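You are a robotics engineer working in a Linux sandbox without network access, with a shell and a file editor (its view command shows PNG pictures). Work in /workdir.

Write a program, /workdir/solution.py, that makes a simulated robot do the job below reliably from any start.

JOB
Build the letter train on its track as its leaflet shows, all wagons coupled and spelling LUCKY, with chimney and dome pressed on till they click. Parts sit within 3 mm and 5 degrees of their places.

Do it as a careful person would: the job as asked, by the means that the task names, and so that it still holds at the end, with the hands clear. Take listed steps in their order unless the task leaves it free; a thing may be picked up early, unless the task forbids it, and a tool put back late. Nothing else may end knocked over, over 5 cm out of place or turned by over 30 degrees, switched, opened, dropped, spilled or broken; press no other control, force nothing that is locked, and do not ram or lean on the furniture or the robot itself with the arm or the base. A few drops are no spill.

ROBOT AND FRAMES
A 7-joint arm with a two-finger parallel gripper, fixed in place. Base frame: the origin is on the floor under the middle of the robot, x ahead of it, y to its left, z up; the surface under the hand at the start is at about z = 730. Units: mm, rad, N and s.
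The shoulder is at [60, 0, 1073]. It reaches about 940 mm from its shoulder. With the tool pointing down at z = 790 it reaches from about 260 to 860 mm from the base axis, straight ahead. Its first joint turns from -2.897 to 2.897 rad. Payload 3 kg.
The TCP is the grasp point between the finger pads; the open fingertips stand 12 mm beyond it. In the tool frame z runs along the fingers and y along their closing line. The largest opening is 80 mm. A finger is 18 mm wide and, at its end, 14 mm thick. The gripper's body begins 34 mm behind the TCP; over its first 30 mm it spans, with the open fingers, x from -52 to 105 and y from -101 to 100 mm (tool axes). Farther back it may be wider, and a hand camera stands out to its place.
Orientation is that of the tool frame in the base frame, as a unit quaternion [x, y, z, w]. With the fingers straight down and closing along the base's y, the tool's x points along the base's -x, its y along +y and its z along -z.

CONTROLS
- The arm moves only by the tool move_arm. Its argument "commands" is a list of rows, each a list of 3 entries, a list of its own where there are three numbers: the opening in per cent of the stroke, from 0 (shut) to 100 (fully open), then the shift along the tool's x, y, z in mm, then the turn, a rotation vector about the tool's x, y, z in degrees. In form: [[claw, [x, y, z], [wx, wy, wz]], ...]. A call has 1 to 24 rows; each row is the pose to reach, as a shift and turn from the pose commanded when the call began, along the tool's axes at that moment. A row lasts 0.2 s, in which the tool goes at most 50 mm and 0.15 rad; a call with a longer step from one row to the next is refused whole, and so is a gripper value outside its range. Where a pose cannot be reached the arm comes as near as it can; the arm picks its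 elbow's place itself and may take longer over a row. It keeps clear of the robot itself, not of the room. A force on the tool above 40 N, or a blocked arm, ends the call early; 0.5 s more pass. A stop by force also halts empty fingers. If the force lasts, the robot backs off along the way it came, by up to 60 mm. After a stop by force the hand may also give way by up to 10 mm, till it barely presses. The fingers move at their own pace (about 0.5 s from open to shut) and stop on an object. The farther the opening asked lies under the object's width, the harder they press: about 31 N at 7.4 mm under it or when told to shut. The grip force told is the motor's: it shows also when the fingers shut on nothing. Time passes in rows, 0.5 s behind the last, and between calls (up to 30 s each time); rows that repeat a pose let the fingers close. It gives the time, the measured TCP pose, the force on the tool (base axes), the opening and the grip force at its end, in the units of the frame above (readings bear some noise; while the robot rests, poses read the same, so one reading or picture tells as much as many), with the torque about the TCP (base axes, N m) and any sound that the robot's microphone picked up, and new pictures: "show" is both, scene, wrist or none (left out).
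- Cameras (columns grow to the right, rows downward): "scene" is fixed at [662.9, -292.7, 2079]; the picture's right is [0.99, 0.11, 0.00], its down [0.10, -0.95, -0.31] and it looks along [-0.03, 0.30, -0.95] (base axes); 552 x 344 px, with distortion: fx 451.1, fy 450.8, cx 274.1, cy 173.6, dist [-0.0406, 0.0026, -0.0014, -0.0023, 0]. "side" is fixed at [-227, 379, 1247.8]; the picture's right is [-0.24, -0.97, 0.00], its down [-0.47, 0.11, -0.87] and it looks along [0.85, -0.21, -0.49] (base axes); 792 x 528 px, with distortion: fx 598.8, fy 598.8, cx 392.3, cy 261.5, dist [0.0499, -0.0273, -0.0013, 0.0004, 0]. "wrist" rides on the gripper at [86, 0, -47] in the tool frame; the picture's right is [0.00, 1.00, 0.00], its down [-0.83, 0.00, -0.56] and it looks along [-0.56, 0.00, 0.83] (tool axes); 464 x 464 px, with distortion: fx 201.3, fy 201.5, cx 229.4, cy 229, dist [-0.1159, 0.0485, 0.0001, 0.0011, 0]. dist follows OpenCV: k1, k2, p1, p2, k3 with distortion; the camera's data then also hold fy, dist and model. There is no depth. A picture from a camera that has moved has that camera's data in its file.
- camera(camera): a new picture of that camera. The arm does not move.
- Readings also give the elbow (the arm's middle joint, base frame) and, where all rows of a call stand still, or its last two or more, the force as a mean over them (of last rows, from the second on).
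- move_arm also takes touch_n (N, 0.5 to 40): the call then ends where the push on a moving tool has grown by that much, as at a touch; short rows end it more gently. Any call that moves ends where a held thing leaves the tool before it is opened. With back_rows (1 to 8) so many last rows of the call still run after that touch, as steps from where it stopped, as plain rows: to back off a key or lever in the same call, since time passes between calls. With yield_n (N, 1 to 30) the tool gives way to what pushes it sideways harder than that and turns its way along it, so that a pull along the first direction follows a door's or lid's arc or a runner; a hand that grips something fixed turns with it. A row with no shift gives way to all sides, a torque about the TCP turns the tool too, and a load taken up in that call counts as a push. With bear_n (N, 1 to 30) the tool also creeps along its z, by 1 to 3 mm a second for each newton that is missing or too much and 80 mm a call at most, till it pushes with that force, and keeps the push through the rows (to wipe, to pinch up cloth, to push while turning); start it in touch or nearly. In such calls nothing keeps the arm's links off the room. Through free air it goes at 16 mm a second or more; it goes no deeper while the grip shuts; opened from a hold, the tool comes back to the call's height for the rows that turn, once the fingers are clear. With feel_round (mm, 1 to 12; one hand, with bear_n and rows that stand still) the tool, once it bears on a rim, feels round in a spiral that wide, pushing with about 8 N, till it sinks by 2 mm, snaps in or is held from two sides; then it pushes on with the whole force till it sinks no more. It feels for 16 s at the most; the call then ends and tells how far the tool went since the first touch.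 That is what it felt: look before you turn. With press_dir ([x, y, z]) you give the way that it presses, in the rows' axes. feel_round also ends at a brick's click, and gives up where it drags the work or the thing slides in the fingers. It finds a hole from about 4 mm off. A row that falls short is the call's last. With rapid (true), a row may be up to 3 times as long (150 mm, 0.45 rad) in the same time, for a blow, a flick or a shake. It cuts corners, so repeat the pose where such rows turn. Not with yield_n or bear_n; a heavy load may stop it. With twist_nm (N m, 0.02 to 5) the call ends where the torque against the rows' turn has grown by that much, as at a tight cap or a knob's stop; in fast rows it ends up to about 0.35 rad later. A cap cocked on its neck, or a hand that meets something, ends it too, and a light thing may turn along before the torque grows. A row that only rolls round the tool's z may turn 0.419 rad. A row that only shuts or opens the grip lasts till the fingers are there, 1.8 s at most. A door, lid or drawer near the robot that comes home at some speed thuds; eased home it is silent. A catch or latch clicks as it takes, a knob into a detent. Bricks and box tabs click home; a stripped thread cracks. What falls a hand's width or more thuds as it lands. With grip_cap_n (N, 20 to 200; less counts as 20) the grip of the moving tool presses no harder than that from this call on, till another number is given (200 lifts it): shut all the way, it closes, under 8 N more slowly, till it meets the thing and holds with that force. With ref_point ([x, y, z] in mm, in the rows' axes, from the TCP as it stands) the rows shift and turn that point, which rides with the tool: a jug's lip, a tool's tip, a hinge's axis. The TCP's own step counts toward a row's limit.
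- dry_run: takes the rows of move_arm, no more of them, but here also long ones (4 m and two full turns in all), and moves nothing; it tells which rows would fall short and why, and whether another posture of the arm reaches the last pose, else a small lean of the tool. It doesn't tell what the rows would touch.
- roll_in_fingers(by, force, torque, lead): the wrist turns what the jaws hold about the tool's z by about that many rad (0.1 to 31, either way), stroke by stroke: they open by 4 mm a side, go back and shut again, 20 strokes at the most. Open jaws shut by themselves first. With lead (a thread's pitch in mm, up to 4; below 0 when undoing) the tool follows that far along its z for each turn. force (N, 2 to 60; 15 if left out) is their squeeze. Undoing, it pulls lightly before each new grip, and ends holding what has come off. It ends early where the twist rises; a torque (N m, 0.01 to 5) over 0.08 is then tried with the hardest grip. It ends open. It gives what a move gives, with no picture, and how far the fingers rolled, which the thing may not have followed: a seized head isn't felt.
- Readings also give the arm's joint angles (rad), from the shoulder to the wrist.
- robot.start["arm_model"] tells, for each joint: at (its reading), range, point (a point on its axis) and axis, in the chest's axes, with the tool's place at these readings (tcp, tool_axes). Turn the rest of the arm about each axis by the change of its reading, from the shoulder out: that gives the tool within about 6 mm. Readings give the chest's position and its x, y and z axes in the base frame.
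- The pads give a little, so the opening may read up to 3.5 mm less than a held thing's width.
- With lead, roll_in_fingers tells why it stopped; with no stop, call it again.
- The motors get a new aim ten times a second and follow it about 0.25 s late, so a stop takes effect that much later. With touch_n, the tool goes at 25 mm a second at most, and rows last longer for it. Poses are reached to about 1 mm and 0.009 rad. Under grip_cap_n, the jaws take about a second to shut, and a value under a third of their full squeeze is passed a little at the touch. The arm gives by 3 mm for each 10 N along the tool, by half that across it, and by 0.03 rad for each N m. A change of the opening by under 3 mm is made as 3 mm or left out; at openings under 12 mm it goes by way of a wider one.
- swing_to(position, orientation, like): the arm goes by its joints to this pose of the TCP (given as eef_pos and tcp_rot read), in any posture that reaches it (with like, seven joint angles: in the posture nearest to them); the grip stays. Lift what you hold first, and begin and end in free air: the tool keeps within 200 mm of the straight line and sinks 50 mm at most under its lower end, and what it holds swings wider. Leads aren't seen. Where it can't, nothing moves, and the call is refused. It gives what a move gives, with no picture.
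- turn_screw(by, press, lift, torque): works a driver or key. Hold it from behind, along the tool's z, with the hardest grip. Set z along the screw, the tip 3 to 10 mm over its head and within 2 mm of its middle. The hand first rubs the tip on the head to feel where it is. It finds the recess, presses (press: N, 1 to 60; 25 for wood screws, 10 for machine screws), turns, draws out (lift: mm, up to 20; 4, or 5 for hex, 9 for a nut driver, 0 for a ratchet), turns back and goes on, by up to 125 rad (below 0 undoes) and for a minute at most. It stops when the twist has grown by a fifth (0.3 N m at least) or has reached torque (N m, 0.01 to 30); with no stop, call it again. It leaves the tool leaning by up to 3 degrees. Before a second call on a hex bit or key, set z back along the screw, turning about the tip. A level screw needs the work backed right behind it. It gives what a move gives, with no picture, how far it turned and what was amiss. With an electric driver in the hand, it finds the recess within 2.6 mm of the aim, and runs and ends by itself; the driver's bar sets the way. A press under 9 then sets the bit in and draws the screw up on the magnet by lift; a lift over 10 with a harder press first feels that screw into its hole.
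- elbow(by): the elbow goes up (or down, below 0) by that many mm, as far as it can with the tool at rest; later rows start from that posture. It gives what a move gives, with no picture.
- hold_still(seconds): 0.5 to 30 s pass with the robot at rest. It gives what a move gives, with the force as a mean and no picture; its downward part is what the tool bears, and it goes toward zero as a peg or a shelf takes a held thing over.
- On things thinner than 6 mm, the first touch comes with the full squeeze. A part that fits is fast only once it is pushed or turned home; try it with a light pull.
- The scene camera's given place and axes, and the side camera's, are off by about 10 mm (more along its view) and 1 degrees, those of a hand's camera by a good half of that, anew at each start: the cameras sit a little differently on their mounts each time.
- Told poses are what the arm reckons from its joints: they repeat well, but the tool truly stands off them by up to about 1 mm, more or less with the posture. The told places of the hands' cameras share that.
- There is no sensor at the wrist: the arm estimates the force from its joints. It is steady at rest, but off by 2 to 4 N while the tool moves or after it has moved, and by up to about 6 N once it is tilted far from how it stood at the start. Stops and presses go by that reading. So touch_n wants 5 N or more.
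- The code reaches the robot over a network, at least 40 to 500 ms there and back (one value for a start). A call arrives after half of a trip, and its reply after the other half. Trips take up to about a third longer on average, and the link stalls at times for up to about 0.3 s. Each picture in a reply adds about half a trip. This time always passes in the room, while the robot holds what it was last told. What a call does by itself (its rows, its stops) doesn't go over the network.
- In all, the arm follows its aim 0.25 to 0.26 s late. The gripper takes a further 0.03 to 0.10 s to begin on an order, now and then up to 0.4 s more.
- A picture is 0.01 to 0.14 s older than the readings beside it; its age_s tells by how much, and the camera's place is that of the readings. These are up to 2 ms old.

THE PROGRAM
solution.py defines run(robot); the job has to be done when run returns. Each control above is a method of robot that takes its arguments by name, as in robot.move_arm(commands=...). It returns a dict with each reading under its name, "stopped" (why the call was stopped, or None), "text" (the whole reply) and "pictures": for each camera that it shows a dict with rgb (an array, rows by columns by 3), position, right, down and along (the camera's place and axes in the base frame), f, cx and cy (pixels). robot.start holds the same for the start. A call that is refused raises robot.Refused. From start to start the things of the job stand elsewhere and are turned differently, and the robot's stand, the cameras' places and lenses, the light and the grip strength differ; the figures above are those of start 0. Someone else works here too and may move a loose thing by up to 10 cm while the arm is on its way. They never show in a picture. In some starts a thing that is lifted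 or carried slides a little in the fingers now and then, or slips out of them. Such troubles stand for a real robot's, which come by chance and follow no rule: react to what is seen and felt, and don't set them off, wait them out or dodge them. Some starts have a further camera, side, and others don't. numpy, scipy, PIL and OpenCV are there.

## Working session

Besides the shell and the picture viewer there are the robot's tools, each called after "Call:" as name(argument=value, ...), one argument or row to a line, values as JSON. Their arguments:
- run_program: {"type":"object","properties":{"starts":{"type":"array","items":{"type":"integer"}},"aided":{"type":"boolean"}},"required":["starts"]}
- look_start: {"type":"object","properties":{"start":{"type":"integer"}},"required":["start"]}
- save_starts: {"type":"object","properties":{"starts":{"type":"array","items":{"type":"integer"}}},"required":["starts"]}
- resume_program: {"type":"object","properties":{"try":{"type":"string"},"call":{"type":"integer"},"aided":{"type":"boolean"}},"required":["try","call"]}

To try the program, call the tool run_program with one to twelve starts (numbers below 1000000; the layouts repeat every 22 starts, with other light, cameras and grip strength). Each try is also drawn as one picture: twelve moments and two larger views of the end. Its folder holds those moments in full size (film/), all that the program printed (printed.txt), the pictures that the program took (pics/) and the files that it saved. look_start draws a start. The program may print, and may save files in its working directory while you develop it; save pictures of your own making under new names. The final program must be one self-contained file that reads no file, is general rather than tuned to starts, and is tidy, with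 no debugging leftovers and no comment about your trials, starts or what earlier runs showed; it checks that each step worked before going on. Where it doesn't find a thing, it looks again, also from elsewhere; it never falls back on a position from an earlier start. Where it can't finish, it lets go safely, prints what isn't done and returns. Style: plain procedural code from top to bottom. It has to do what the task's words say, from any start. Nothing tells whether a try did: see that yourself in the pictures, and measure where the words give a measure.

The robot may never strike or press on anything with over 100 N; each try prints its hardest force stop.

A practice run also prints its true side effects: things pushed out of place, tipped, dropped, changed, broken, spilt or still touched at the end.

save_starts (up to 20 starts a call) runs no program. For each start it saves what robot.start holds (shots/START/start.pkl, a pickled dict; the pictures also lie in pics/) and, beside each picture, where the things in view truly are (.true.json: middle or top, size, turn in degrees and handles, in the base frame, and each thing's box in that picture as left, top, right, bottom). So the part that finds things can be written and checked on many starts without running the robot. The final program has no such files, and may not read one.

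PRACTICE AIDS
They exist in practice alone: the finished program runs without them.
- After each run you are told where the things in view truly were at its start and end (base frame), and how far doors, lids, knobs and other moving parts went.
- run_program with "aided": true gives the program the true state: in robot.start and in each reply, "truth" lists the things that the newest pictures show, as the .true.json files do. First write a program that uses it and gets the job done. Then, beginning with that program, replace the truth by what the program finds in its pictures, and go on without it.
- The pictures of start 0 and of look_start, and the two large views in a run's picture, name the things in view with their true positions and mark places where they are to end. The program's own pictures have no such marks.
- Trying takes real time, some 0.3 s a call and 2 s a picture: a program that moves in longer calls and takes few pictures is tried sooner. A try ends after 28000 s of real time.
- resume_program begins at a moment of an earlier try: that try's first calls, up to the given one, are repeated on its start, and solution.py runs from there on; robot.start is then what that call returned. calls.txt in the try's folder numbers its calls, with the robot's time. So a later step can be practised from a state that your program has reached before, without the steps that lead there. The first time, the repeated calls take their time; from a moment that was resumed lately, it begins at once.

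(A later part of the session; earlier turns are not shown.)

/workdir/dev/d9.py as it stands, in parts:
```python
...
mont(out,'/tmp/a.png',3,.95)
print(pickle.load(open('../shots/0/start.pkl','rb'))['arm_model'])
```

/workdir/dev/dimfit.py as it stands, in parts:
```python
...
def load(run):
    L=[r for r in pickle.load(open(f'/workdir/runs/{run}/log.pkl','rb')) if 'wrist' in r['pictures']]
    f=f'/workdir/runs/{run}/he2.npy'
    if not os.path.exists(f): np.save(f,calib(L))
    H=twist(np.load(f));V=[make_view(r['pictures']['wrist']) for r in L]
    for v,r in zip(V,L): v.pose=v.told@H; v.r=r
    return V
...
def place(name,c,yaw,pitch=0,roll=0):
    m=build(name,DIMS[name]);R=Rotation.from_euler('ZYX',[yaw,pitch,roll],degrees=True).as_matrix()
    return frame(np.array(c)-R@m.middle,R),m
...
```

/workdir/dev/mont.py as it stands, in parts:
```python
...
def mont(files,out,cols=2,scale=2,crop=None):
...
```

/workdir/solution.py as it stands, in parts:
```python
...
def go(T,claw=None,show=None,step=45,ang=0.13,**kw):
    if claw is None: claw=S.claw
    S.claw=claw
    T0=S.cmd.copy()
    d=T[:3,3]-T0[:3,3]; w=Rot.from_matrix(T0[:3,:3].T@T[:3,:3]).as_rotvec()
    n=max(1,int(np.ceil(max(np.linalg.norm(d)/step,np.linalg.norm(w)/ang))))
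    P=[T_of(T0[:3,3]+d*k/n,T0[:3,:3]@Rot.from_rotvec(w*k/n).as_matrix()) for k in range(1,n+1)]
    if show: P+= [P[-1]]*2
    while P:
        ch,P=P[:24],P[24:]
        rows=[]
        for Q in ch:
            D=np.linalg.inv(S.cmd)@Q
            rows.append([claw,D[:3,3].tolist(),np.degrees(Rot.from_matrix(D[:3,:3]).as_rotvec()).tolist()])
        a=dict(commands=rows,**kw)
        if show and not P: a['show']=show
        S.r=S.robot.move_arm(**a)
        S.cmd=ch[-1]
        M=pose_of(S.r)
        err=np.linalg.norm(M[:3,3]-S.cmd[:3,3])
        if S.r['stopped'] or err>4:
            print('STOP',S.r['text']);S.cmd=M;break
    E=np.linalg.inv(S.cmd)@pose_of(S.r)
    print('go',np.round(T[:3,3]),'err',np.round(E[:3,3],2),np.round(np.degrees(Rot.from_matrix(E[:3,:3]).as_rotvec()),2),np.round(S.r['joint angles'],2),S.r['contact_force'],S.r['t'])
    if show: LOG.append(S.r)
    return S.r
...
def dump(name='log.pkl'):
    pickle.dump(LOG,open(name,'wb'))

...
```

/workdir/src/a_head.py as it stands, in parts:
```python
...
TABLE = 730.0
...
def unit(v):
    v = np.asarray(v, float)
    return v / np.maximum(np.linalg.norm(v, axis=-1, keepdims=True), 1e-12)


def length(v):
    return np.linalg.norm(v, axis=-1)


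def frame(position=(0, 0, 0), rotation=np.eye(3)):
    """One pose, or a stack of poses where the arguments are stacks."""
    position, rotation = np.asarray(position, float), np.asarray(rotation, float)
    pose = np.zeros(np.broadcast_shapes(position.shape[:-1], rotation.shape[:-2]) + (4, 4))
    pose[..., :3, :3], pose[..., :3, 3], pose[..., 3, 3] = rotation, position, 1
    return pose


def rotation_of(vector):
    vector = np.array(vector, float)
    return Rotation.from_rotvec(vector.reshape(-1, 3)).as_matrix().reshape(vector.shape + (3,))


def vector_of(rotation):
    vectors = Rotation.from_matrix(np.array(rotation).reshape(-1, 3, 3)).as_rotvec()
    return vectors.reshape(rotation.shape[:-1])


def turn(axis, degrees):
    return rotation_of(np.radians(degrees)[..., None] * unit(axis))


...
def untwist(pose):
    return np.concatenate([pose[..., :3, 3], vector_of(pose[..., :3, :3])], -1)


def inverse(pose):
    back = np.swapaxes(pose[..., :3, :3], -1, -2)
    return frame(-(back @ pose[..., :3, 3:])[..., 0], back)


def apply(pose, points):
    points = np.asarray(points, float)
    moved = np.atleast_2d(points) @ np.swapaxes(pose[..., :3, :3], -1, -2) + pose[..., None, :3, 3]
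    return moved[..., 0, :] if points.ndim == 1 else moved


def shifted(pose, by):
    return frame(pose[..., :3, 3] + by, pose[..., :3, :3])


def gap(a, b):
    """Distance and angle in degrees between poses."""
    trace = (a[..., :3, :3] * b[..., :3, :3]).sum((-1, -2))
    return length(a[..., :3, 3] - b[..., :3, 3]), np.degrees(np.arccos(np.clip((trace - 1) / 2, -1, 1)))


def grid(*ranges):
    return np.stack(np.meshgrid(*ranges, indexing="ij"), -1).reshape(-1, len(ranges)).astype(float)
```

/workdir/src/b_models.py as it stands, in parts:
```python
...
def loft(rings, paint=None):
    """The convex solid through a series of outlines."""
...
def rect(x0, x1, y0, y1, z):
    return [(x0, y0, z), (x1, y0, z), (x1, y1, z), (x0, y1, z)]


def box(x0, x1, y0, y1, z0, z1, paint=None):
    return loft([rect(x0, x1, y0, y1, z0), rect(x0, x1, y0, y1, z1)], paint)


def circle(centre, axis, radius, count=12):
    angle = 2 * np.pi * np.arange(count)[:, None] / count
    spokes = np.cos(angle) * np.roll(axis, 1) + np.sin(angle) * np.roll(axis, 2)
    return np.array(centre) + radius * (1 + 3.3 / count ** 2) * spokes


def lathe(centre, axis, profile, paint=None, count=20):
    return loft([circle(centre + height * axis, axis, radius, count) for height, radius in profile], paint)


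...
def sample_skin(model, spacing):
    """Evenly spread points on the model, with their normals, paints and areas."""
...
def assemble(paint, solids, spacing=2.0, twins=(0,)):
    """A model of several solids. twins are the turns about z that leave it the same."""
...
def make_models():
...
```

```bash
cd /workdir/src
cat > d_arm.py <<'E'
# ---------------------------------------------------------------- the arm and the room it has

MAP_CORNER, MAP_CELL, MAP_SIZE = np.array([-1200., -1200.]), 2.0, 1250


def make_arm(start):
    model = start["arm_model"]
    chest = frame(start["chest position"], np.array(start["chest axes"]).T)
    points = apply(chest, model["point"])
    tool = chest @ frame(model["tcp"], Rotation.from_matrix(np.array(model["tool_axes"]).T).as_matrix())
    return Bag(at=np.array(model["at"]), limits=np.array(model["range"]).T, points=points, tool=tool,
               axes=unit(np.array(model["axis"]) @ chest[:3, :3].T), shoulder=points[0])


def forward(arm, joints):
    """The tool's poses for rows of joint angles, and how each joint would move it."""
    link, points, axes = frame(np.zeros((len(joints), 3))), [], []
    for point, axis, change in zip(arm.points, arm.axes, (joints - arm.at).T):
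        points.append(apply(link, point))
        axes.append(link[:, :3, :3] @ axis)
        swing = rotation_of(change[:, None] * axis)
        link = link @ frame(point - swing @ point, swing)
    tools, points, axes = link @ arm.tool, np.stack(points, 1), np.stack(axes, 1)
    return tools, np.concatenate([np.cross(axes, tools[:, None, :3, 3] - points) / 300, axes], 2)


def solve_joints(arm, goals, seed=None):
    """Elbow-up joint angles for a stack of tool poses, and a strain that is inf where there are none."""
    low, high = arm.limits
    if seed is None:
        wrist = goals[:, :3, 3] - 207 * goals[:, :3, 2] - arm.shoulder
        bearing = np.arctan2(wrist[:, 1], wrist[:, 0])
        joints = np.tile([0, .4, 0, 1.7, 0, 1.04, 0], (len(goals), 1))
        joints[:, 0] = bearing
        local = rotation_of(-bearing[:, None] * Z) @ goals[:, :3, :3]
        spin = np.arctan2(local[:, 1, 0] + local[:, 0, 1], local[:, 1, 1] - local[:, 0, 0])
        middle = (low[6] + high[6]) / 2
        joints[:, 6] = (spin - middle + np.pi) % (2 * np.pi) + middle - np.pi
    else:
        joints = np.tile(seed, (len(goals), 1)) if np.ndim(seed) == 1 else np.array(seed)
    damping = np.diag([1e-4, 1e-4, 1e-1, 1e-4, 1e-4, 1e-4, 1e-4])
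    for _ in range(16):
        tools, rates = forward(arm, joints)
        miss = np.c_[(goals[:, :3, 3] - tools[:, :3, 3]) / 300,
                     vector_of(goals[:, :3, :3] @ np.swapaxes(tools[:, :3, :3], 1, 2))]
        step = np.linalg.solve(rates @ np.swapaxes(rates, 1, 2) + damping, rates @ miss[..., None])[..., 0]
        joints = joints + step / np.maximum(np.abs(step).max(1, keepdims=True) / .5, 1)
        joints[:, 3] = np.maximum(joints[:, 3], .62)
    spare = np.minimum(joints - low, high - joints).min(1)
    strain = 4 * np.maximum(1 - joints[:, 3], 0) + 3 * np.maximum(.35 - spare, 0)
    return joints, np.where((length(miss) < .003) & (spare > .08), strain, np.inf)


def hand_solids(opening, margin=0.0):
    """Both fingers and the gripper's body in the tool frame."""
    solids = []
    for side in (-1, 1):
        def section(inner, outer, half, z):
            return rect(-half - margin, half + margin, side * (opening / 2 + inner - margin),
                        side * (opening / 2 + outer + margin), z)
        solids += [loft([section(0, 14, 9, 12), section(0, 14, 9, -6)]),
                   loft([section(5, 15, 9, -6), section(12, 27, 10.5, -24)]),
                   loft([section(5, 27, 10.5, -24), section(5, 27, 10.5, -34)])]
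    return solids + [box(-19 - margin, 19 + margin, -103 - margin, 103 + margin, -130, -34 + margin)]


def make_hand():
    """Points on one finger, and on all that rides above the fingers."""
    finger = sample_skin(assemble("pale", hand_solids(0)[3:6], 20), 3).points
    body = assemble("pale", hand_solids(0, 3)[6:] + [
        box(-56, -20, -20, 20, -88, -40), box(20, 70, -12, 12, -105, -60), box(68, 110, -22, 22, -90, -34),
        lathe((0, 0, 0), Z, [(-290, 55), (-100, 50)])], 30)
    near, far = sample_skin(body, 7).points, sample_skin(body, 18).points
    return Bag(finger=finger, body=np.vstack([near[near[:, 2] > -62], far[far[:, 2] <= -62]]))


def hand_points(cell, opening):
    finger = cell.hand.finger + Y * opening / 2
    return np.vstack([finger, finger * (1, -1, 1), cell.hand.body])


def map_cells(points):
    cells = np.clip(((points[..., :2] - MAP_CORNER) / MAP_CELL).astype(int), 0, MAP_SIZE - 1)
    return cells[..., 0], cells[..., 1]


def map_heights(cell, margin, without=()):
    """The height of whatever stands within margin of each place."""
    heights = np.full((MAP_SIZE, MAP_SIZE), cell.table, np.float32)
    for thing in cell.things:
        if thing.pose is not None and thing is not cell.held and not any(thing is other for other in without):
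            points = apply(thing.pose, thing.model.skin.points)
            np.maximum.at(heights, map_cells(points), points[:, 2].astype(np.float32))
    cv2.circle(heights, [int(index) for index in map_cells(cell.arm.shoulder)[::-1]], int(150 / MAP_CELL), 1300, -1)
    size = 2 * round(margin / MAP_CELL) + 1
    return cv2.dilate(heights, cv2.getStructuringElement(cv2.MORPH_ELLIPSE, (size, size)))


def headroom(heights, poses, points):
    """How far the lowest of the points stays above the map, for each of a stack of poses."""
    rooms = [np.zeros(0)]
    for first in range(0, len(poses), 200):
        moved = apply(poses[first:first + 200], points)
        rooms.append((moved[..., 2] - heights[map_cells(moved)]).min(1))
    return np.concatenate(rooms)


def note(cell, reply):
    cell.reply, cell.joints, cell.width = reply, np.array(reply["joint angles"]), reply["width"]
    cell.tool = frame(reply["eef_pos"], Rotation.from_quat(reply["tcp_rot"]).as_matrix())


def follow(cell, poses, **options):
    """Moves the tool through the poses, one to a row. False if the move was cut short."""
    origin = cell.tool
    for first in range(0, len(poses), 24):
        stretch = np.array(poses[first:first + 24])
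        rows = [[cell.opening * 1.25, step[:3].tolist(), np.degrees(step[3:]).tolist()]
                for step in untwist(inverse(origin) @ stretch)]
        note(cell, cell.robot.move_arm(commands=rows, **options))
        origin = stretch[-1]
        if cell.reply["stopped"] or gap(origin, cell.tool)[0] > 12:
            return False
    return True


def line(start, end, stride):
    """Poses at even steps on the straight way from start to end."""
    distance, angle = gap(start, end)
    count = int(max(distance / stride, angle / min(stride, 7))) + 1
    shares = np.arange(1, count + 1)[:, None] / count
    swing = vector_of(start[:3, :3].T @ end[:3, :3])
    return frame(start[:3, 3] + shares * (end[:3, 3] - start[:3, 3]), start[:3, :3] @ rotation_of(shares * swing))


def glide(cell, goal, stride=20, **options):
    return follow(cell, line(cell.tool, goal, stride), **options)


def set_opening(cell, opening):
    if opening != cell.opening:
        cell.opening = opening
        follow(cell, [cell.tool])


def thin_out(poses):
    """As few of the closely spaced poses as the length of a row allows."""
    kept = [poses[0]]
    for pose, following in zip(poses[1:], poses[2:]):
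        distance, angle = gap(kept[-1], following)
        if distance > 42 or angle > 7.5:
            kept.append(pose)
    return kept[1:] + [poses[-1]]


def travel(cell, goal, joints):
    """Takes the tool to goal: straight up, across as low as there is room, and straight down."""
    heights, points = map_heights(cell, 8), hand_points(cell, cell.width)
    if cell.held:
        points = np.vstack([points, apply(cell.in_hand, cell.held.model.probes.points)])
    shares = np.linspace(0, 1, 12 + int(np.abs(joints - cell.joints).max() / .03))[:, None]
    across = forward(cell.arm, cell.joints + shares * (joints - cell.joints))[0]
    across[0], across[-1] = cell.tool, goal
    across[:, 2, 3] = cell.tool[2, 3] + shares[:, 0] * (goal[2, 3] - cell.tool[2, 3])
    inward = np.sin(np.pi * shares) * unit((cell.arm.shoulder - across[:, :3, 3]) * (1, 1, 0))
    ways = [shifted(across, bow * inward) for bow in (0, 50, 110)]
    needs = [way[:, 2, 3] + 9 - headroom(heights, way, points) for way in ways]
    best = np.argmin([need.max() + 20 * bow for bow, need in enumerate(needs)])
    across, short = ways[best], needs[best] > across[:, 2, 3]
    if short.any():
        across[:, 2, 3] = np.maximum(across[:, 2, 3], needs[best][short].max())
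    poses = thin_out(across) + [across[-1]]
    if short.any():
        poses = [*line(cell.tool, across[0], 30), across[0], *poses, *line(across[-1], goal, 30), goal]
    if not follow(cell, poses):
        return False
    if max(gap(cell.tool, goal)) > 1.5:
        glide(cell, goal)
    return max(gap(cell.tool, goal)) < 3


E
cat > e_look.py <<'E'
# ---------------------------------------------------------------- looking

def take_view(cell):
    view = make_view(cell.robot.camera(camera="wrist")["pictures"]["wrist"])
    view.tool, view.width = cell.tool, cell.width
    return view


def inspect(cell, target, distance, count, earlier=()):
    """Pictures of a point from about that distance, from sides that differ as much as the arm allows."""
    bearing, rise, offset, scale = grid(np.arange(0, 360, 15), (35, 50, 65, 80), (6, 22, 38), (1, 1.4)).T
    lean = 90 - rise - offset
    rotations = turn(Z, bearing) @ turn(Y, 180 - lean)
    sights = rotations @ np.stack([-np.sin(np.radians(offset)), 0 * offset, np.cos(np.radians(offset))], 1)[..., None]
    sights = sights[..., 0]
    eyes = target - sights * distance * scale[:, None]
    poses = frame(eyes - rotations @ cell.lens[:3, 3], rotations)
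    joints, strain = solve_joints(cell.arm, poses)
    heights = map_heights(cell, 10)
    way = target + np.linspace(.3, .7, 20)[:, None, None] * (eyes - target)
    hidden = (way[..., 2] < heights[map_cells(way)] - 12).any(0)
    cost = strain + np.abs(lean) / 50 + np.abs(rise - 52) / 50 + 2 * (scale - 1) + 2 * hidden
    cost[headroom(heights, poses, hand_points(cell, cell.width)) < 14] = np.inf
    used, views = [unit(target - view.told[:3, 3]) for view in earlier], []
    while len(views) < count and np.isfinite(cost).any():
        alike = np.max([np.maximum(sights @ sight, .45) for sight in used], 0) if used else 0
        best = np.argmin(cost + 6 * alike + .25 * length(joints - cell.joints))
        cost[best] = np.inf
        if travel(cell, poses[best], joints[best]):
            views.append(take_view(cell))
            used.append(sights[best])
    return views


E
cat > /tmp/x.py <<'E'
import pickle,time
def make_view(p):
    return Bag(p=p,told=frame(p['position'],np.c_[p['right'],p['down'],p['along']]))
_travel=travel
def travel(cell,goal,joints):
    t=time.time();t0=cell.reply['t'];ok=_travel(cell,goal,joints)
    print(ok,goal[:3,3].round(),np.round(gap(cell.tool,goal),2),'q',joints.round(2),'dq',(cell.joints-joints).round(2),round(cell.reply['t']-t0,1),round(time.time()-t,1),'' if ok else cell.reply['text'],file=LOG)
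    return ok
def run(robot):
    global LOG
    LOG=open('log.txt','w');t0=time.time()
    M=make_models();st=robot.start
    cell=Bag(robot=robot,arm=make_arm(st),hand=make_hand(),held=None,table=TABLE,opening=80,things=[]);note(cell,st)
    cell.lens=inverse(cell.tool)@make_view(st['pictures']['wrist']).told
    t=[q for q in st['truth'] if q['name']=='display track'][0]
    T=frame(t['centre'][:2]+[TABLE],turn(Z,t['yaw']))
    if apply(inverse(T),cell.arm.shoulder)[1]>0: T=T@frame(rotation=turn(Z,180))
    cell.things=[Bag(model=M['track'],pose=T)]+[Bag(model=M['leaflet'],pose=T@frame((x,60,0))) for x in (-200,200)]
    cell.things+=[Bag(model=M['letter board'],pose=T@frame((x,y,60))) for x in (-400,-20,360) for y in (-250,-60)]
    V=[]
    for x in (-440,-235,-30,175,380):
        V+=inspect(cell,apply(T,(x,-150,25)),260,3)
    pickle.dump(dict(views=[dict(p=v.p,tool=v.tool,width=v.width) for v in V],start=st),open('survey.pkl','wb'))
    print(len(V),round(time.time()-t0),cell.reply['t'])
E
cat a_head.py b_models.py d_arm.py e_look.py /tmp/x.py > ../solution.py; cd ..; python3 - <<'E'
import pickle,time,numpy as np
from solution import *
st=pickle.load(open('shots/0/start.pkl','rb'));print(st.keys());arm=make_arm(st)
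T,J=forward(arm,np.array([st['joint angles']]));print(T[0].round(3))
h=make_hand();print(len(h.finger),len(h.body))
P=grid(np.arange(250,960,50),(0,),(775,))
for lean in (0,20,45):
  G=frame(P,turn(Y,180-lean));t=time.time();q,s=solve_joints(arm,G);print(lean,s.round(1),time.time()-t)
print(q.round(2)[::3])
G=frame((500,300,800),turn(Z,np.arange(0,360,20))@turn(Y,150));q,s=solve_joints(arm,G);print(s.round(1),q[:,6].round(1),q[:,2].round(2))
E
```

```text
dict_keys(['stopped', 'text', 't', 'eef_pos', 'tcp_rot', 'contact_force', 'ft_torque', 'width', 'finger_force', 'joint angles', 'elbow', 'chest position', 'chest axes', 'pictures', 'arm_model'])
[[-1.000000e+00  1.000000e-03 -3.000000e-03  4.773440e+02]
 [ 1.000000e-03  1.000000e+00  1.000000e-03  2.645900e+01]
 [ 3.000000e-03  1.000000e-03 -1.000000e+00  1.009949e+03]
 [ 0.000000e+00  0.000000e+00  0.000000e+00  1.000000e+00]]
448 1003
0 [inf inf inf 0.5 0.1 0.  0.  0.  0.  0.  0.  0.  0.7 inf inf] 0.004927873611450195
20 [inf inf inf inf 0.7 0.4 0.1 0.  0.  0.  0.  0.  0.  0.2 inf] 0.004444122314453125
45 [inf inf inf inf inf inf inf inf inf inf inf 0.5 0.1 0.  1.5] 0.004264354705810547
[[ 0.    1.39  0.    3.03  0.   -2.07  0.  ]
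 [ 0.    0.86 -0.    2.92  0.   -1.42  0.  ]
 [ 0.    0.74 -0.    2.6   0.   -0.98  0.  ]
 [ 0.    0.83 -0.    2.15  0.   -0.63 -0.  ]
 [ 0.    1.08 -0.    1.54  0.   -0.26 -0.  ]]
[inf inf 0.5 0.  0.  0.  0.  0.  0.  0.  0.  0.  0.3 inf inf inf inf inf] [ 2.2  2.3  0.  -2.2 -2.2 -2.3 -2.4 -2.5 -2.6 -2.8 -3.  -3.2 -3.4 -3.6
  2.5  2.4  2.3  2.2] [-0.   -0.01  0.01  0.    0.    0.    0.    0.    0.    0.    0.   -0.
 -0.   -0.   -0.   -0.   -0.   -0.  ]
```

```bash
cd /workdir/src
python3 - <<'E'
s=open('d_arm.py').read()
s=s.replace('''        wrist = goals[:, :3, 3] - 207 * goals[:, :3, 2] - arm.shoulder
        bearing = np.arctan2(wrist[:, 1], wrist[:, 0])
        joints = np.tile([0, .4, 0, 1.7, 0, 1.04, 0], (len(goals), 1))
        joints[:, 0] = bearing
        local = rotation_of(-bearing[:, None] * Z) @ goals[:, :3, :3]
        spin = np.arctan2(local[:, 1, 0] + local[:, 0, 1], local[:, 1, 1] - local[:, 0, 0])
        middle = (low[6] + high[6]) / 2
        joints[:, 6] = (spin - middle + np.pi) % (2 * np.pi) + middle - np.pi
''','''        joints = np.tile([0, .4, 0, 1.7, 0, 1.04, 0], (len(goals), 1))
        joints[:, [0, 6]] = to_polar(arm, shifted(goals, -207 * goals[:, :3, 2]), (low[6] + high[6]) / 2)[:, [0, 5]]
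''')
s=s.replace('''def solve_joints(''','''def to_polar(arm, poses, spin_near):
    """Tool poses as seen from the shoulder: bearing, radius, height, two leans, and the spin of the wrist."""
    x, y = (poses[..., :2, 3] - arm.shoulder[:2]).T
    bearing = np.arctan2(y, x)
    local = rotation_of(-bearing[..., None] * Z) @ poses[..., :3, :3]
    spin = np.arctan2(local[..., 1, 0] + local[..., 0, 1], local[..., 1, 1] - local[..., 0, 0])
    spin = (spin - spin_near + np.pi) % (2 * np.pi) + spin_near - np.pi
    lean = vector_of(local @ turn(Y, 180) @ rotation_of(spin[..., None] * Z))
    return np.stack([bearing, np.hypot(x, y), poses[..., 2, 3], lean[..., 0], lean[..., 1], spin], -1)


def from_polar(arm, polar):
    heading = rotation_of(polar[:, :1] * Z)
    return frame(heading[:, :, 0] * polar[:, 1:2] + polar[:, 2:3] * Z + arm.shoulder * (1, 1, 0),
                 heading @ rotation_of(polar[:, 3:] * (1, 1, 0)) @ rotation_of(-polar[:, 5:] * Z) @ turn(Y, 180))


def solve_joints(''')
s=s.replace("damping = np.diag([1e-4, 1e-4, 1e-1, 1e-4, 1e-4, 1e-4, 1e-4])","damping = np.diag([1e-4, 1e-4, .1, 1e-4, .02, 1e-4, 1e-4])")
s=s.replace("+ 3 * np.maximum(.35 - spare, 0)","+ 3 * np.maximum(.35 - spare, 0) + np.abs(joints[:, 2])")
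a=s.index("    shares = np.linspace(0, 1, 12");b=s.index("    needs = [")
s=s[:a]+'''    start, end = (to_polar(cell.arm, pose, q[6] + q[4] * np.cos(q[5])) for pose, q in ((cell.tool, cell.joints), (goal, joints)))
    shares = np.linspace(0, 1, 8 + int(np.abs((end - start) * (40, .08, .08, 25, 25, 25)).max()))[:, None]
    polar = start + shares * (end - start)
    ways = [from_polar(cell.arm, polar - bow * np.sin(np.pi * shares) * np.eye(6)[1]) for bow in (0, 50, 110)]
'''+s[b:]
s=s.replace("across, short = ways[best], needs[best] > across[:, 2, 3]","across, short = ways[best], needs[best] > polar[:, 2]")
open('d_arm.py','w').write(s)
E
cat a_head.py b_models.py d_arm.py e_look.py /tmp/x.py > ../solution.py; cd ..; python3 - <<'E'
import pickle,time,numpy as np
from solution import *
st=pickle.load(open('shots/0/start.pkl','rb'));arm=make_arm(st)
G=frame((500,300,800),turn(Z,np.arange(0,360,20))@turn(Y,150));q,s=solve_joints(arm,G);print(s.round(1),q[:,6].round(1),q[:,2].round(2),q[:,4].round(2))
print(np.abs(from_polar(arm,to_polar(arm,G,0))-G).max(),to_polar(arm,G[0],0))
E
```

```text
[inf 0.8 0.7 0.5 0.2 0.1 0.1 0.1 0.  0.  0.  0.  0.3 inf inf inf inf inf] [ 2.2  0.4 -0.1 -2.5 -2.2 -2.2 -2.3 -2.5 -2.6 -2.8 -3.  -3.2 -3.4 -3.6
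  2.5  2.4  2.3  2.2] [-0.31 -0.41  0.15  0.51  0.19  0.11  0.07  0.05  0.04  0.02  0.01 -0.
 -0.02 -0.03 -0.05 -0.07 -0.09 -0.14] [-1.67 -0.03 -0.01  2.01  1.44  1.12  0.85  0.62  0.43  0.27  0.11 -0.04
 -0.2  -0.36 -0.54 -0.75 -1.   -1.3 ]
5.684341886080802e-14 [ 5.98679837e-01  5.32514807e+02  8.00000000e+02 -2.95075349e-01
 -4.32534642e-01  5.98679837e-01]
```

Call:
run_program(
  starts=[0,8],
  aided=true,
)

```text
start 0: the program ran to its end; ended at 75 s after 32 calls; force stops 0; side effects: none; picture: runs/007_start0/film.png
truly, at the start (base frame, mm): display track middle [670.0, 273.0, 753.0], turned -45.0 degrees; engine chassis middle [236.0, 323.0, 755.0], turned 170.0 degrees; engine boiler middle [357.0, 422.0, 765.0], turned -45.0 degrees; engine cab middle [429.0, 349.0, 768.0], turned -45.0 degrees; cab roof middle [492.0, 286.0, 749.0], turned -45.0 degrees; train wagon middle [535.0, 65.0, 761.0], turned 20.0 degrees; red letter middle [720.0, 27.0, 768.0], turned -42.0 degrees; train wagon middle [603.0, 10.0, 761.0], turned 48.0 degrees; orange letter middle [943.0, -62.0, 761.0], turned 32.0 degrees; train wagon middle [658.0, -40.0, 761.0], turned 48.0 degrees; yellow letter middle [895.0, -2.0, 761.0], turned 4.0 degrees; train wagon middle [714.0, -91.0, 761.0], turned 48.0 degrees; green letter middle [616.0, 122.0, 768.0], turned -42.0 degrees; train wagon middle [767.0, -171.0, 761.0], turned 31.0 degrees; purple letter middle [668.0, 74.0, 768.0], turned -42.0 degrees; engine chimney middle [272.0, 415.0, 756.0], turned 165.0 degrees
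truly, at the end (base frame, mm): display track middle [670.0, 273.0, 753.0], turned -45.0 degrees; engine chassis middle [236.0, 323.0, 755.0], turned 170.0 degrees; engine boiler middle [357.0, 422.0, 765.0], turned -45.0 degrees; engine cab middle [429.0, 349.0, 768.0], turned -45.0 degrees; cab roof middle [492.0, 286.0, 749.0], turned -45.0 degrees; train wagon middle [535.0, 65.0, 761.0], turned 20.0 degrees; red letter middle [720.0, 27.0, 768.0], turned -42.0 degrees; train wagon middle [603.0, 10.0, 761.0], turned 48.0 degrees; orange letter middle [943.0, -62.0, 761.0], turned 32.0 degrees; train wagon middle [658.0, -40.0, 761.0], turned 48.0 degrees; yellow letter middle [895.0, -2.0, 761.0], turned 4.0 degrees; train wagon middle [714.0, -91.0, 761.0], turned 48.0 degrees; green letter middle [616.0, 122.0, 768.0], turned -42.0 degrees; train wagon middle [767.0, -171.0, 761.0], turned 31.0 degrees; purple letter middle [668.0, 74.0, 768.0], turned -42.0 degrees; engine chimney middle [272.0, 415.0, 756.0], turned 165.0 degrees
15 65 74.6

start 8: the program ran to its end; ended at 52 s after 30 calls; force stops 0; side effects: none; picture: runs/007_start8/film.png
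truly, at the start (base frame, mm): display track middle [427.0, 741.0, 753.0], turned -176.0 degrees; engine chassis middle [-28.0, 474.0, 761.0], turned -96.0 degrees; engine boiler middle [-71.0, 588.0, 765.0], turned -4.0 degrees; engine cab middle [30.0, 580.0, 768.0], turned -4.0 degrees; cab roof middle [120.0, 574.0, 749.0], turned -4.0 degrees; train wagon middle [272.0, 469.0, 752.0], turned -88.0 degrees; red letter middle [464.0, 563.0, 768.0], turned 1.0 degrees; train wagon middle [391.0, 471.0, 761.0], turned 91.0 degrees; orange letter middle [696.0, 439.0, 761.0], turned -151.0 degrees; train wagon middle [472.0, 495.0, 761.0], turned 79.0 degrees; yellow letter middle [534.0, 564.0, 768.0], turned 1.0 degrees; train wagon middle [566.0, 465.0, 761.0], turned 25.0 degrees; green letter middle [371.0, 639.0, 761.0], turned 12.0 degrees; train wagon middle [701.0, 522.0, 744.0], turned 132.0 degrees; purple letter middle [394.0, 562.0, 768.0], turned 1.0 degrees; engine chimney middle [136.0, 458.0, 756.0], turned 120.0 degrees
truly, at the end (base frame, mm): display track middle [427.0, 741.0, 753.0], turned -176.0 degrees; engine chassis middle [-28.0, 474.0, 761.0], turned -96.0 degrees; engine boiler middle [-71.0, 588.0, 765.0], turned -4.0 degrees; engine cab middle [30.0, 580.0, 768.0], turned -4.0 degrees; cab roof middle [120.0, 574.0, 749.0], turned -4.0 degrees; train wagon middle [272.0, 469.0, 752.0], turned -88.0 degrees; red letter middle [464.0, 563.0, 768.0], turned 1.0 degrees; train wagon middle [391.0, 471.0, 761.0], turned 91.0 degrees; orange letter middle [696.0, 439.0, 761.0], turned -151.0 degrees; train wagon middle [472.0, 495.0, 761.0], turned 79.0 degrees; yellow letter middle [534.0, 564.0, 768.0], turned 1.0 degrees; train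 wagon middle [566.0, 465.0, 761.0], turned 25.0 degrees; green letter middle [371.0, 639.0, 761.0], turned 12.0 degrees; train wagon middle [701.0, 522.0, 744.0], turned 132.0 degrees; purple letter middle [394.0, 562.0, 768.0], turned 1.0 degrees; engine chimney middle [136.0, 458.0, 756.0], turned 120.0 degrees
15 51 52.4
```

```bash
cd /workdir; cat runs/007_start0/log.txt runs/007_start8/log.txt | cut -c1-220; ls runs/007_start0 runs/007_start0/pics | head -30; du -sh runs; df -h /workdir | tail -1; python3 - <<'E'
import pickle,sys
sys.path.insert(0,'dev');from mont import mont
V=pickle.load(open('runs/007_start0/survey.pkl','rb'))['views']
mont([v['p']['rgb'][::-1,::-1,::-1].copy() for v in V],'/tmp/a.png',5,.8)
E
```

```text
True [232. 401. 910.] [1.06 0.28] q [ 1.17 -0.05  0.    2.63  0.01  0.53 -0.15] dq [-0.54 -0.    0.55 -0.    0.06 -0.   -0.05] 4.0 2.8 
True [330. 499. 910.] [1.14 0.31] q [ 1.07  0.29  0.    2.13  0.04  0.75 -2.36] dq [-0.61  0.06  0.62 -0.01 -0.29  0.02  0.2 ] 5.8 3.9 
True [184. 518. 910.] [0.43 0.43] q [ 1.35  0.2  -0.    2.27 -0.05  0.68  1.91] dq [-0.22  0.    0.22  0.   -0.07 -0.    0.05] 9.8 7.1 
True [329. 373. 910.] [0.15 0.19] q [ 0.96  0.02 -0.    2.53 -0.06  0.59  1.53] dq [-0.08  0.    0.08 -0.   -0.    0.01  0.  ] 2.9 1.9 
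True [397. 253. 910.] [0.41 0.28] q [ 0.64 -0.09  0.    2.67  0.05  0.54 -0.98] dq [ 0.11  0.   -0.11 -0.   -0.02  0.    0.01] 4.9 3.3 
True [467. 373. 910.] [0.45 0.06] q [ 0.74  0.25  0.    2.18  0.01  0.74 -2.93] dq [ 0.03 -0.   -0.03  0.    0.01 -0.   -0.01] 5.5 3.8 
True [620. 209. 910.] [0.9  0.31] q [ 0.36  0.37  0.    2.    0.    0.8  -3.05] dq [ 0.18  0.   -0.19  0.01  0.1  -0.   -0.07] 2.9 2.0 
True [522. 111. 910.] [1.05 0.39] q [ 0.23  0.05  0.    2.49  0.06  0.59 -1.12] dq [ 0.49  0.01 -0.48 -0.    0.03  0.01 -0.02] 5.5 3.5 
True [486. 245. 910.] [1.12 0.3 ] q [ 0.53  0.09 -0.    2.43 -0.06  0.61  1.36] dq [ 0.52  0.01 -0.51 -0.    0.1   0.   -0.07] 5.0 3.1 
True [648. 113. 910.] [0.52 0.29] q [ 0.2   0.35 -0.    2.04 -0.05  0.74  1.28] dq [ 0.53  0.06 -0.55 -0.01  0.31  0.02 -0.21] 2.9 1.8 
True [647. -26. 910.] [0.59 0.33] q [-0.05  0.32  0.    2.09  0.05  0.71 -1.13] dq [ 0.25  0.01 -0.25 -0.    0.13  0.   -0.09] 4.9 3.4 
True [768.  43. 910.] [0.28 0.45] q [ 0.06  0.68  0.    1.48  0.    1.01 -3.08] dq [-0.09  0.01  0.12 -0.01 -0.09  0.01  0.05] 5.5 3.7 
True [ 812. -179.  910.] [0.7  0.28] q [-0.24  0.91  0.    1.08  0.04  1.14 -1.57] dq [ 0.13  0.01 -0.21 -0.    0.18  0.01 -0.08] 5.7 3.8 
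True [776. -45. 910.] [0.6  0.19] q [-0.06  0.68 -0.    1.51 -0.03  0.93  0.74] dq [ 0.46  0.11 -0.61 -0.02  0.5   0.07 -0.26] 5.9 3.6 
True [ 755. -122.  910.] [0.34 0.32] q [-0.18  0.64  0.    1.58  0.02  0.9  -0.45] dq [ 0.36  0.05 -0.44 -0.02  0.34  0.04 -0.19] 3.4 2.0 
True [-58. 505. 910.] [0.03 0.23] q [ 1.81  0.15 -0.    2.34 -0.05  0.63  1.06] dq [-0.37  0.01  0.37 -0.   -0.11  0.01  0.08] 3.2 2.3 
True [ 75. 540. 910.] [1.38 0.2 ] q [ 1.53  0.21  0.    2.26  0.05  0.67 -1.39] dq [-0.5   0.03  0.5  -0.   -0.18  0.    0.13] 4.3 3.1 
True [-22. 637. 910.] [0.93 0.12] q [ 1.7   0.49 -0.    1.81 -0.01  0.88 -3.27] dq [-0.65  0.14  0.75 -0.02 -0.51  0.09  0.31] 4.7 3.4 
True [243. 644. 910.] [0.63 0.15] q [ 1.29  0.56  0.    1.69  0.01  0.92 -2.9 ] dq [-0.46  0.07  0.55 -0.01 -0.38  0.04  0.23] 2.6 2.1 
True [243. 506. 910.] [1.26 0.16] q [ 1.22  0.2   0.    2.28  0.04  0.64 -0.91] dq [-0.31  0.01  0.31 -0.   -0.11  0.    0.08] 4.7 3.5 
True [124. 575. 910.] [1.09 0.31] q [ 1.47  0.3  -0.    2.11 -0.05  0.72  1.51] dq [-0.07  0.01  0.07 -0.01 -0.03  0.01  0.02] 4.3 3.2 
True [331. 610. 910.] [0.54 0.18] q [ 1.16  0.54 -0.    1.74 -0.04  0.86  1.45] dq [ 0.03 -0.   -0.03  0.    0.02 -0.01 -0.01] 2.3 1.7 
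True [428. 513. 910.] [0.24 0.43] q [ 0.94  0.43  0.    1.92  0.04  0.77 -0.92] dq [-0.28  0.02  0.3  -0.01 -0.18  0.01  0.11] 4.0 3.0 
True [464. 645. 910.] [0.82 0.66] q [ 1.01  0.89  0.    1.12  0.01  1.17 -2.92] dq [-0.36  0.08  0.59  0.   -0.51  0.05  0.22] 4.7 3.5 
True [633. 527. 910.] [0.68 0.29] q [ 0.74  0.93  0.    1.06  0.03  1.14 -1.11] dq [-0.15  0.02  0.25 -0.01 -0.23  0.01  0.09] 4.6 3.2 
True [535. 624. 910.] [0.83 0.37] q [ 0.93  0.97 -0.    0.99 -0.03  1.17  1.2 ] dq [ 0.04  0.01 -0.07 -0.02  0.07  0.01 -0.02] 5.0 3.7 
True [556. 547. 910.] [0.47 0.4 ] q [ 0.84  0.74 -0.    1.39 -0.    0.97  0.05] dq [-0.06 -0.    0.08  0.01 -0.06 -0.01  0.02] 2.6 2.0 
True [735. 537. 911.] [0.95 0.19] q [ 0.66  0.99  0.02  1.16  0.12  0.43 -0.22] dq [-0.07  0.    0.1   0.   -0.15 -0.    0.08] 2.1 1.5 
True [705. 588. 911.] [1.05 0.24] q [ 0.79  1.08 -0.05  0.95 -0.39  0.63  0.78] dq [ 0.14  0.02 -0.24  0.01  0.3  -0.03 -0.12] 1.8 1.4 
True [717. 560. 911.] [0.8  0.42] q [ 0.73  1.   -0.03  1.14 -0.19  0.45  0.34] dq [ 0.06  0.   -0.08 -0.    0.12  0.   -0.06] 1.5 1.1 
runs/007_start0:
calls.txt
film
film.png
log.txt
pics
printed.txt
solution.py
survey.pkl

runs/007_start0/pics:
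000_scene.json
000_scene.png
000_side.json
000_side.png
000_wrist.json
000_wrist.png
002_wrist.json
002_wrist.png
005_wrist.json
005_wrist.png
009_wrist.json
009_wrist.png
012_wrist.json
012_wrist.png
014_wrist.json
014_wrist.png
018_wrist.json
018_wrist.png
020_wrist.json
275M	runs
/dev/vda        252G  1.8G   80G   3% /
```

View /tmp/a.png

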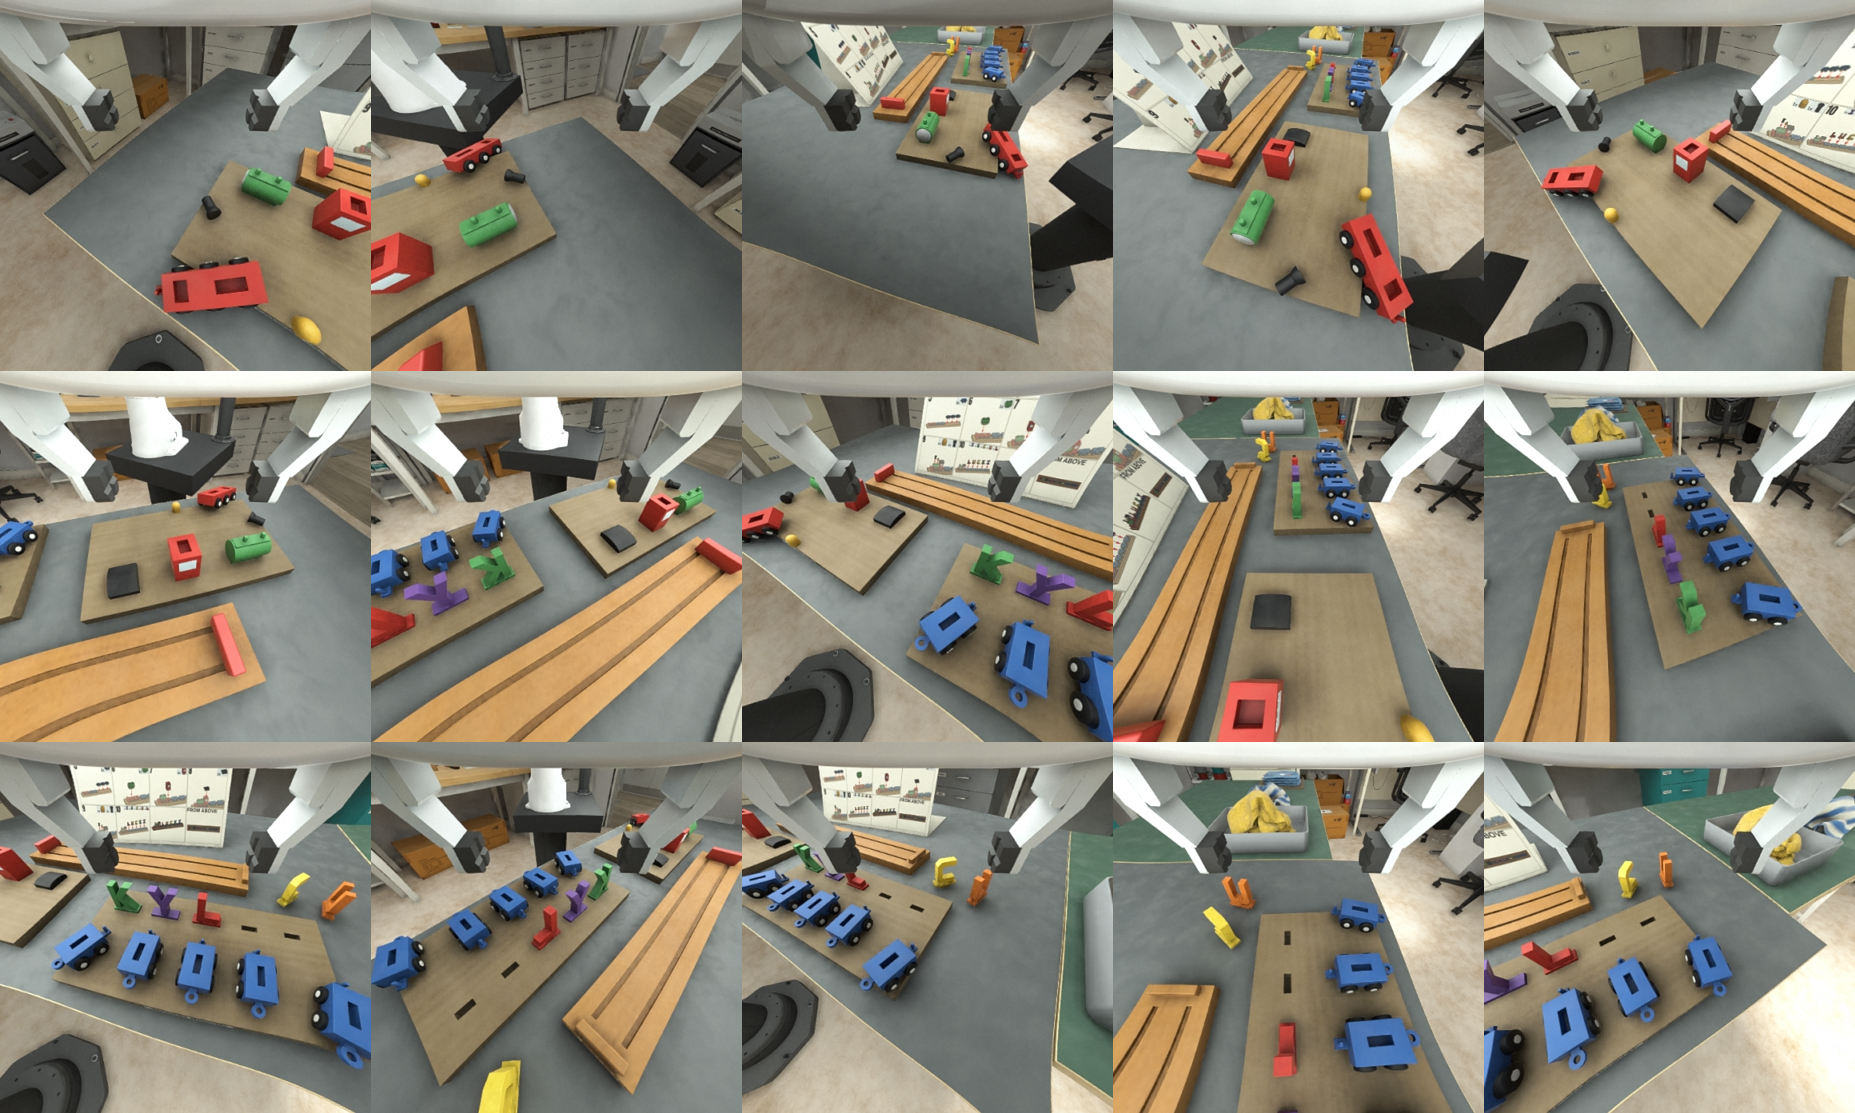

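```bash
cd /workdir/src; python3 - <<'E'
s=open('/tmp/x.py').read()
s=s.replace("    return ok\n","""    if abs(cell.joints[2]-joints[2])>.4:
        t0=cell.reply['t']
        if round(goal[0,3])%2: note(cell,cell.robot.swing_to(position=goal[:3,3].tolist(),orientation=Rotation.from_matrix(goal[:3,:3]).as_quat().tolist(),like=joints.tolist()));k='swing'
        else: note(cell,cell.robot.elbow(by=100));k='elbow'
        print('   ',k,np.round(gap(cell.tool,goal),2),(cell.joints-joints).round(2),round(cell.reply['t']-t0,1),cell.reply['text'][:100].replace('\\n',' | '),file=LOG)
    return ok
""")
open('/tmp/x.py','w').write(s)
E
cat a_head.py b_models.py d_arm.py e_look.py /tmp/x.py > ../solution.py
```

```text
(no output)
```

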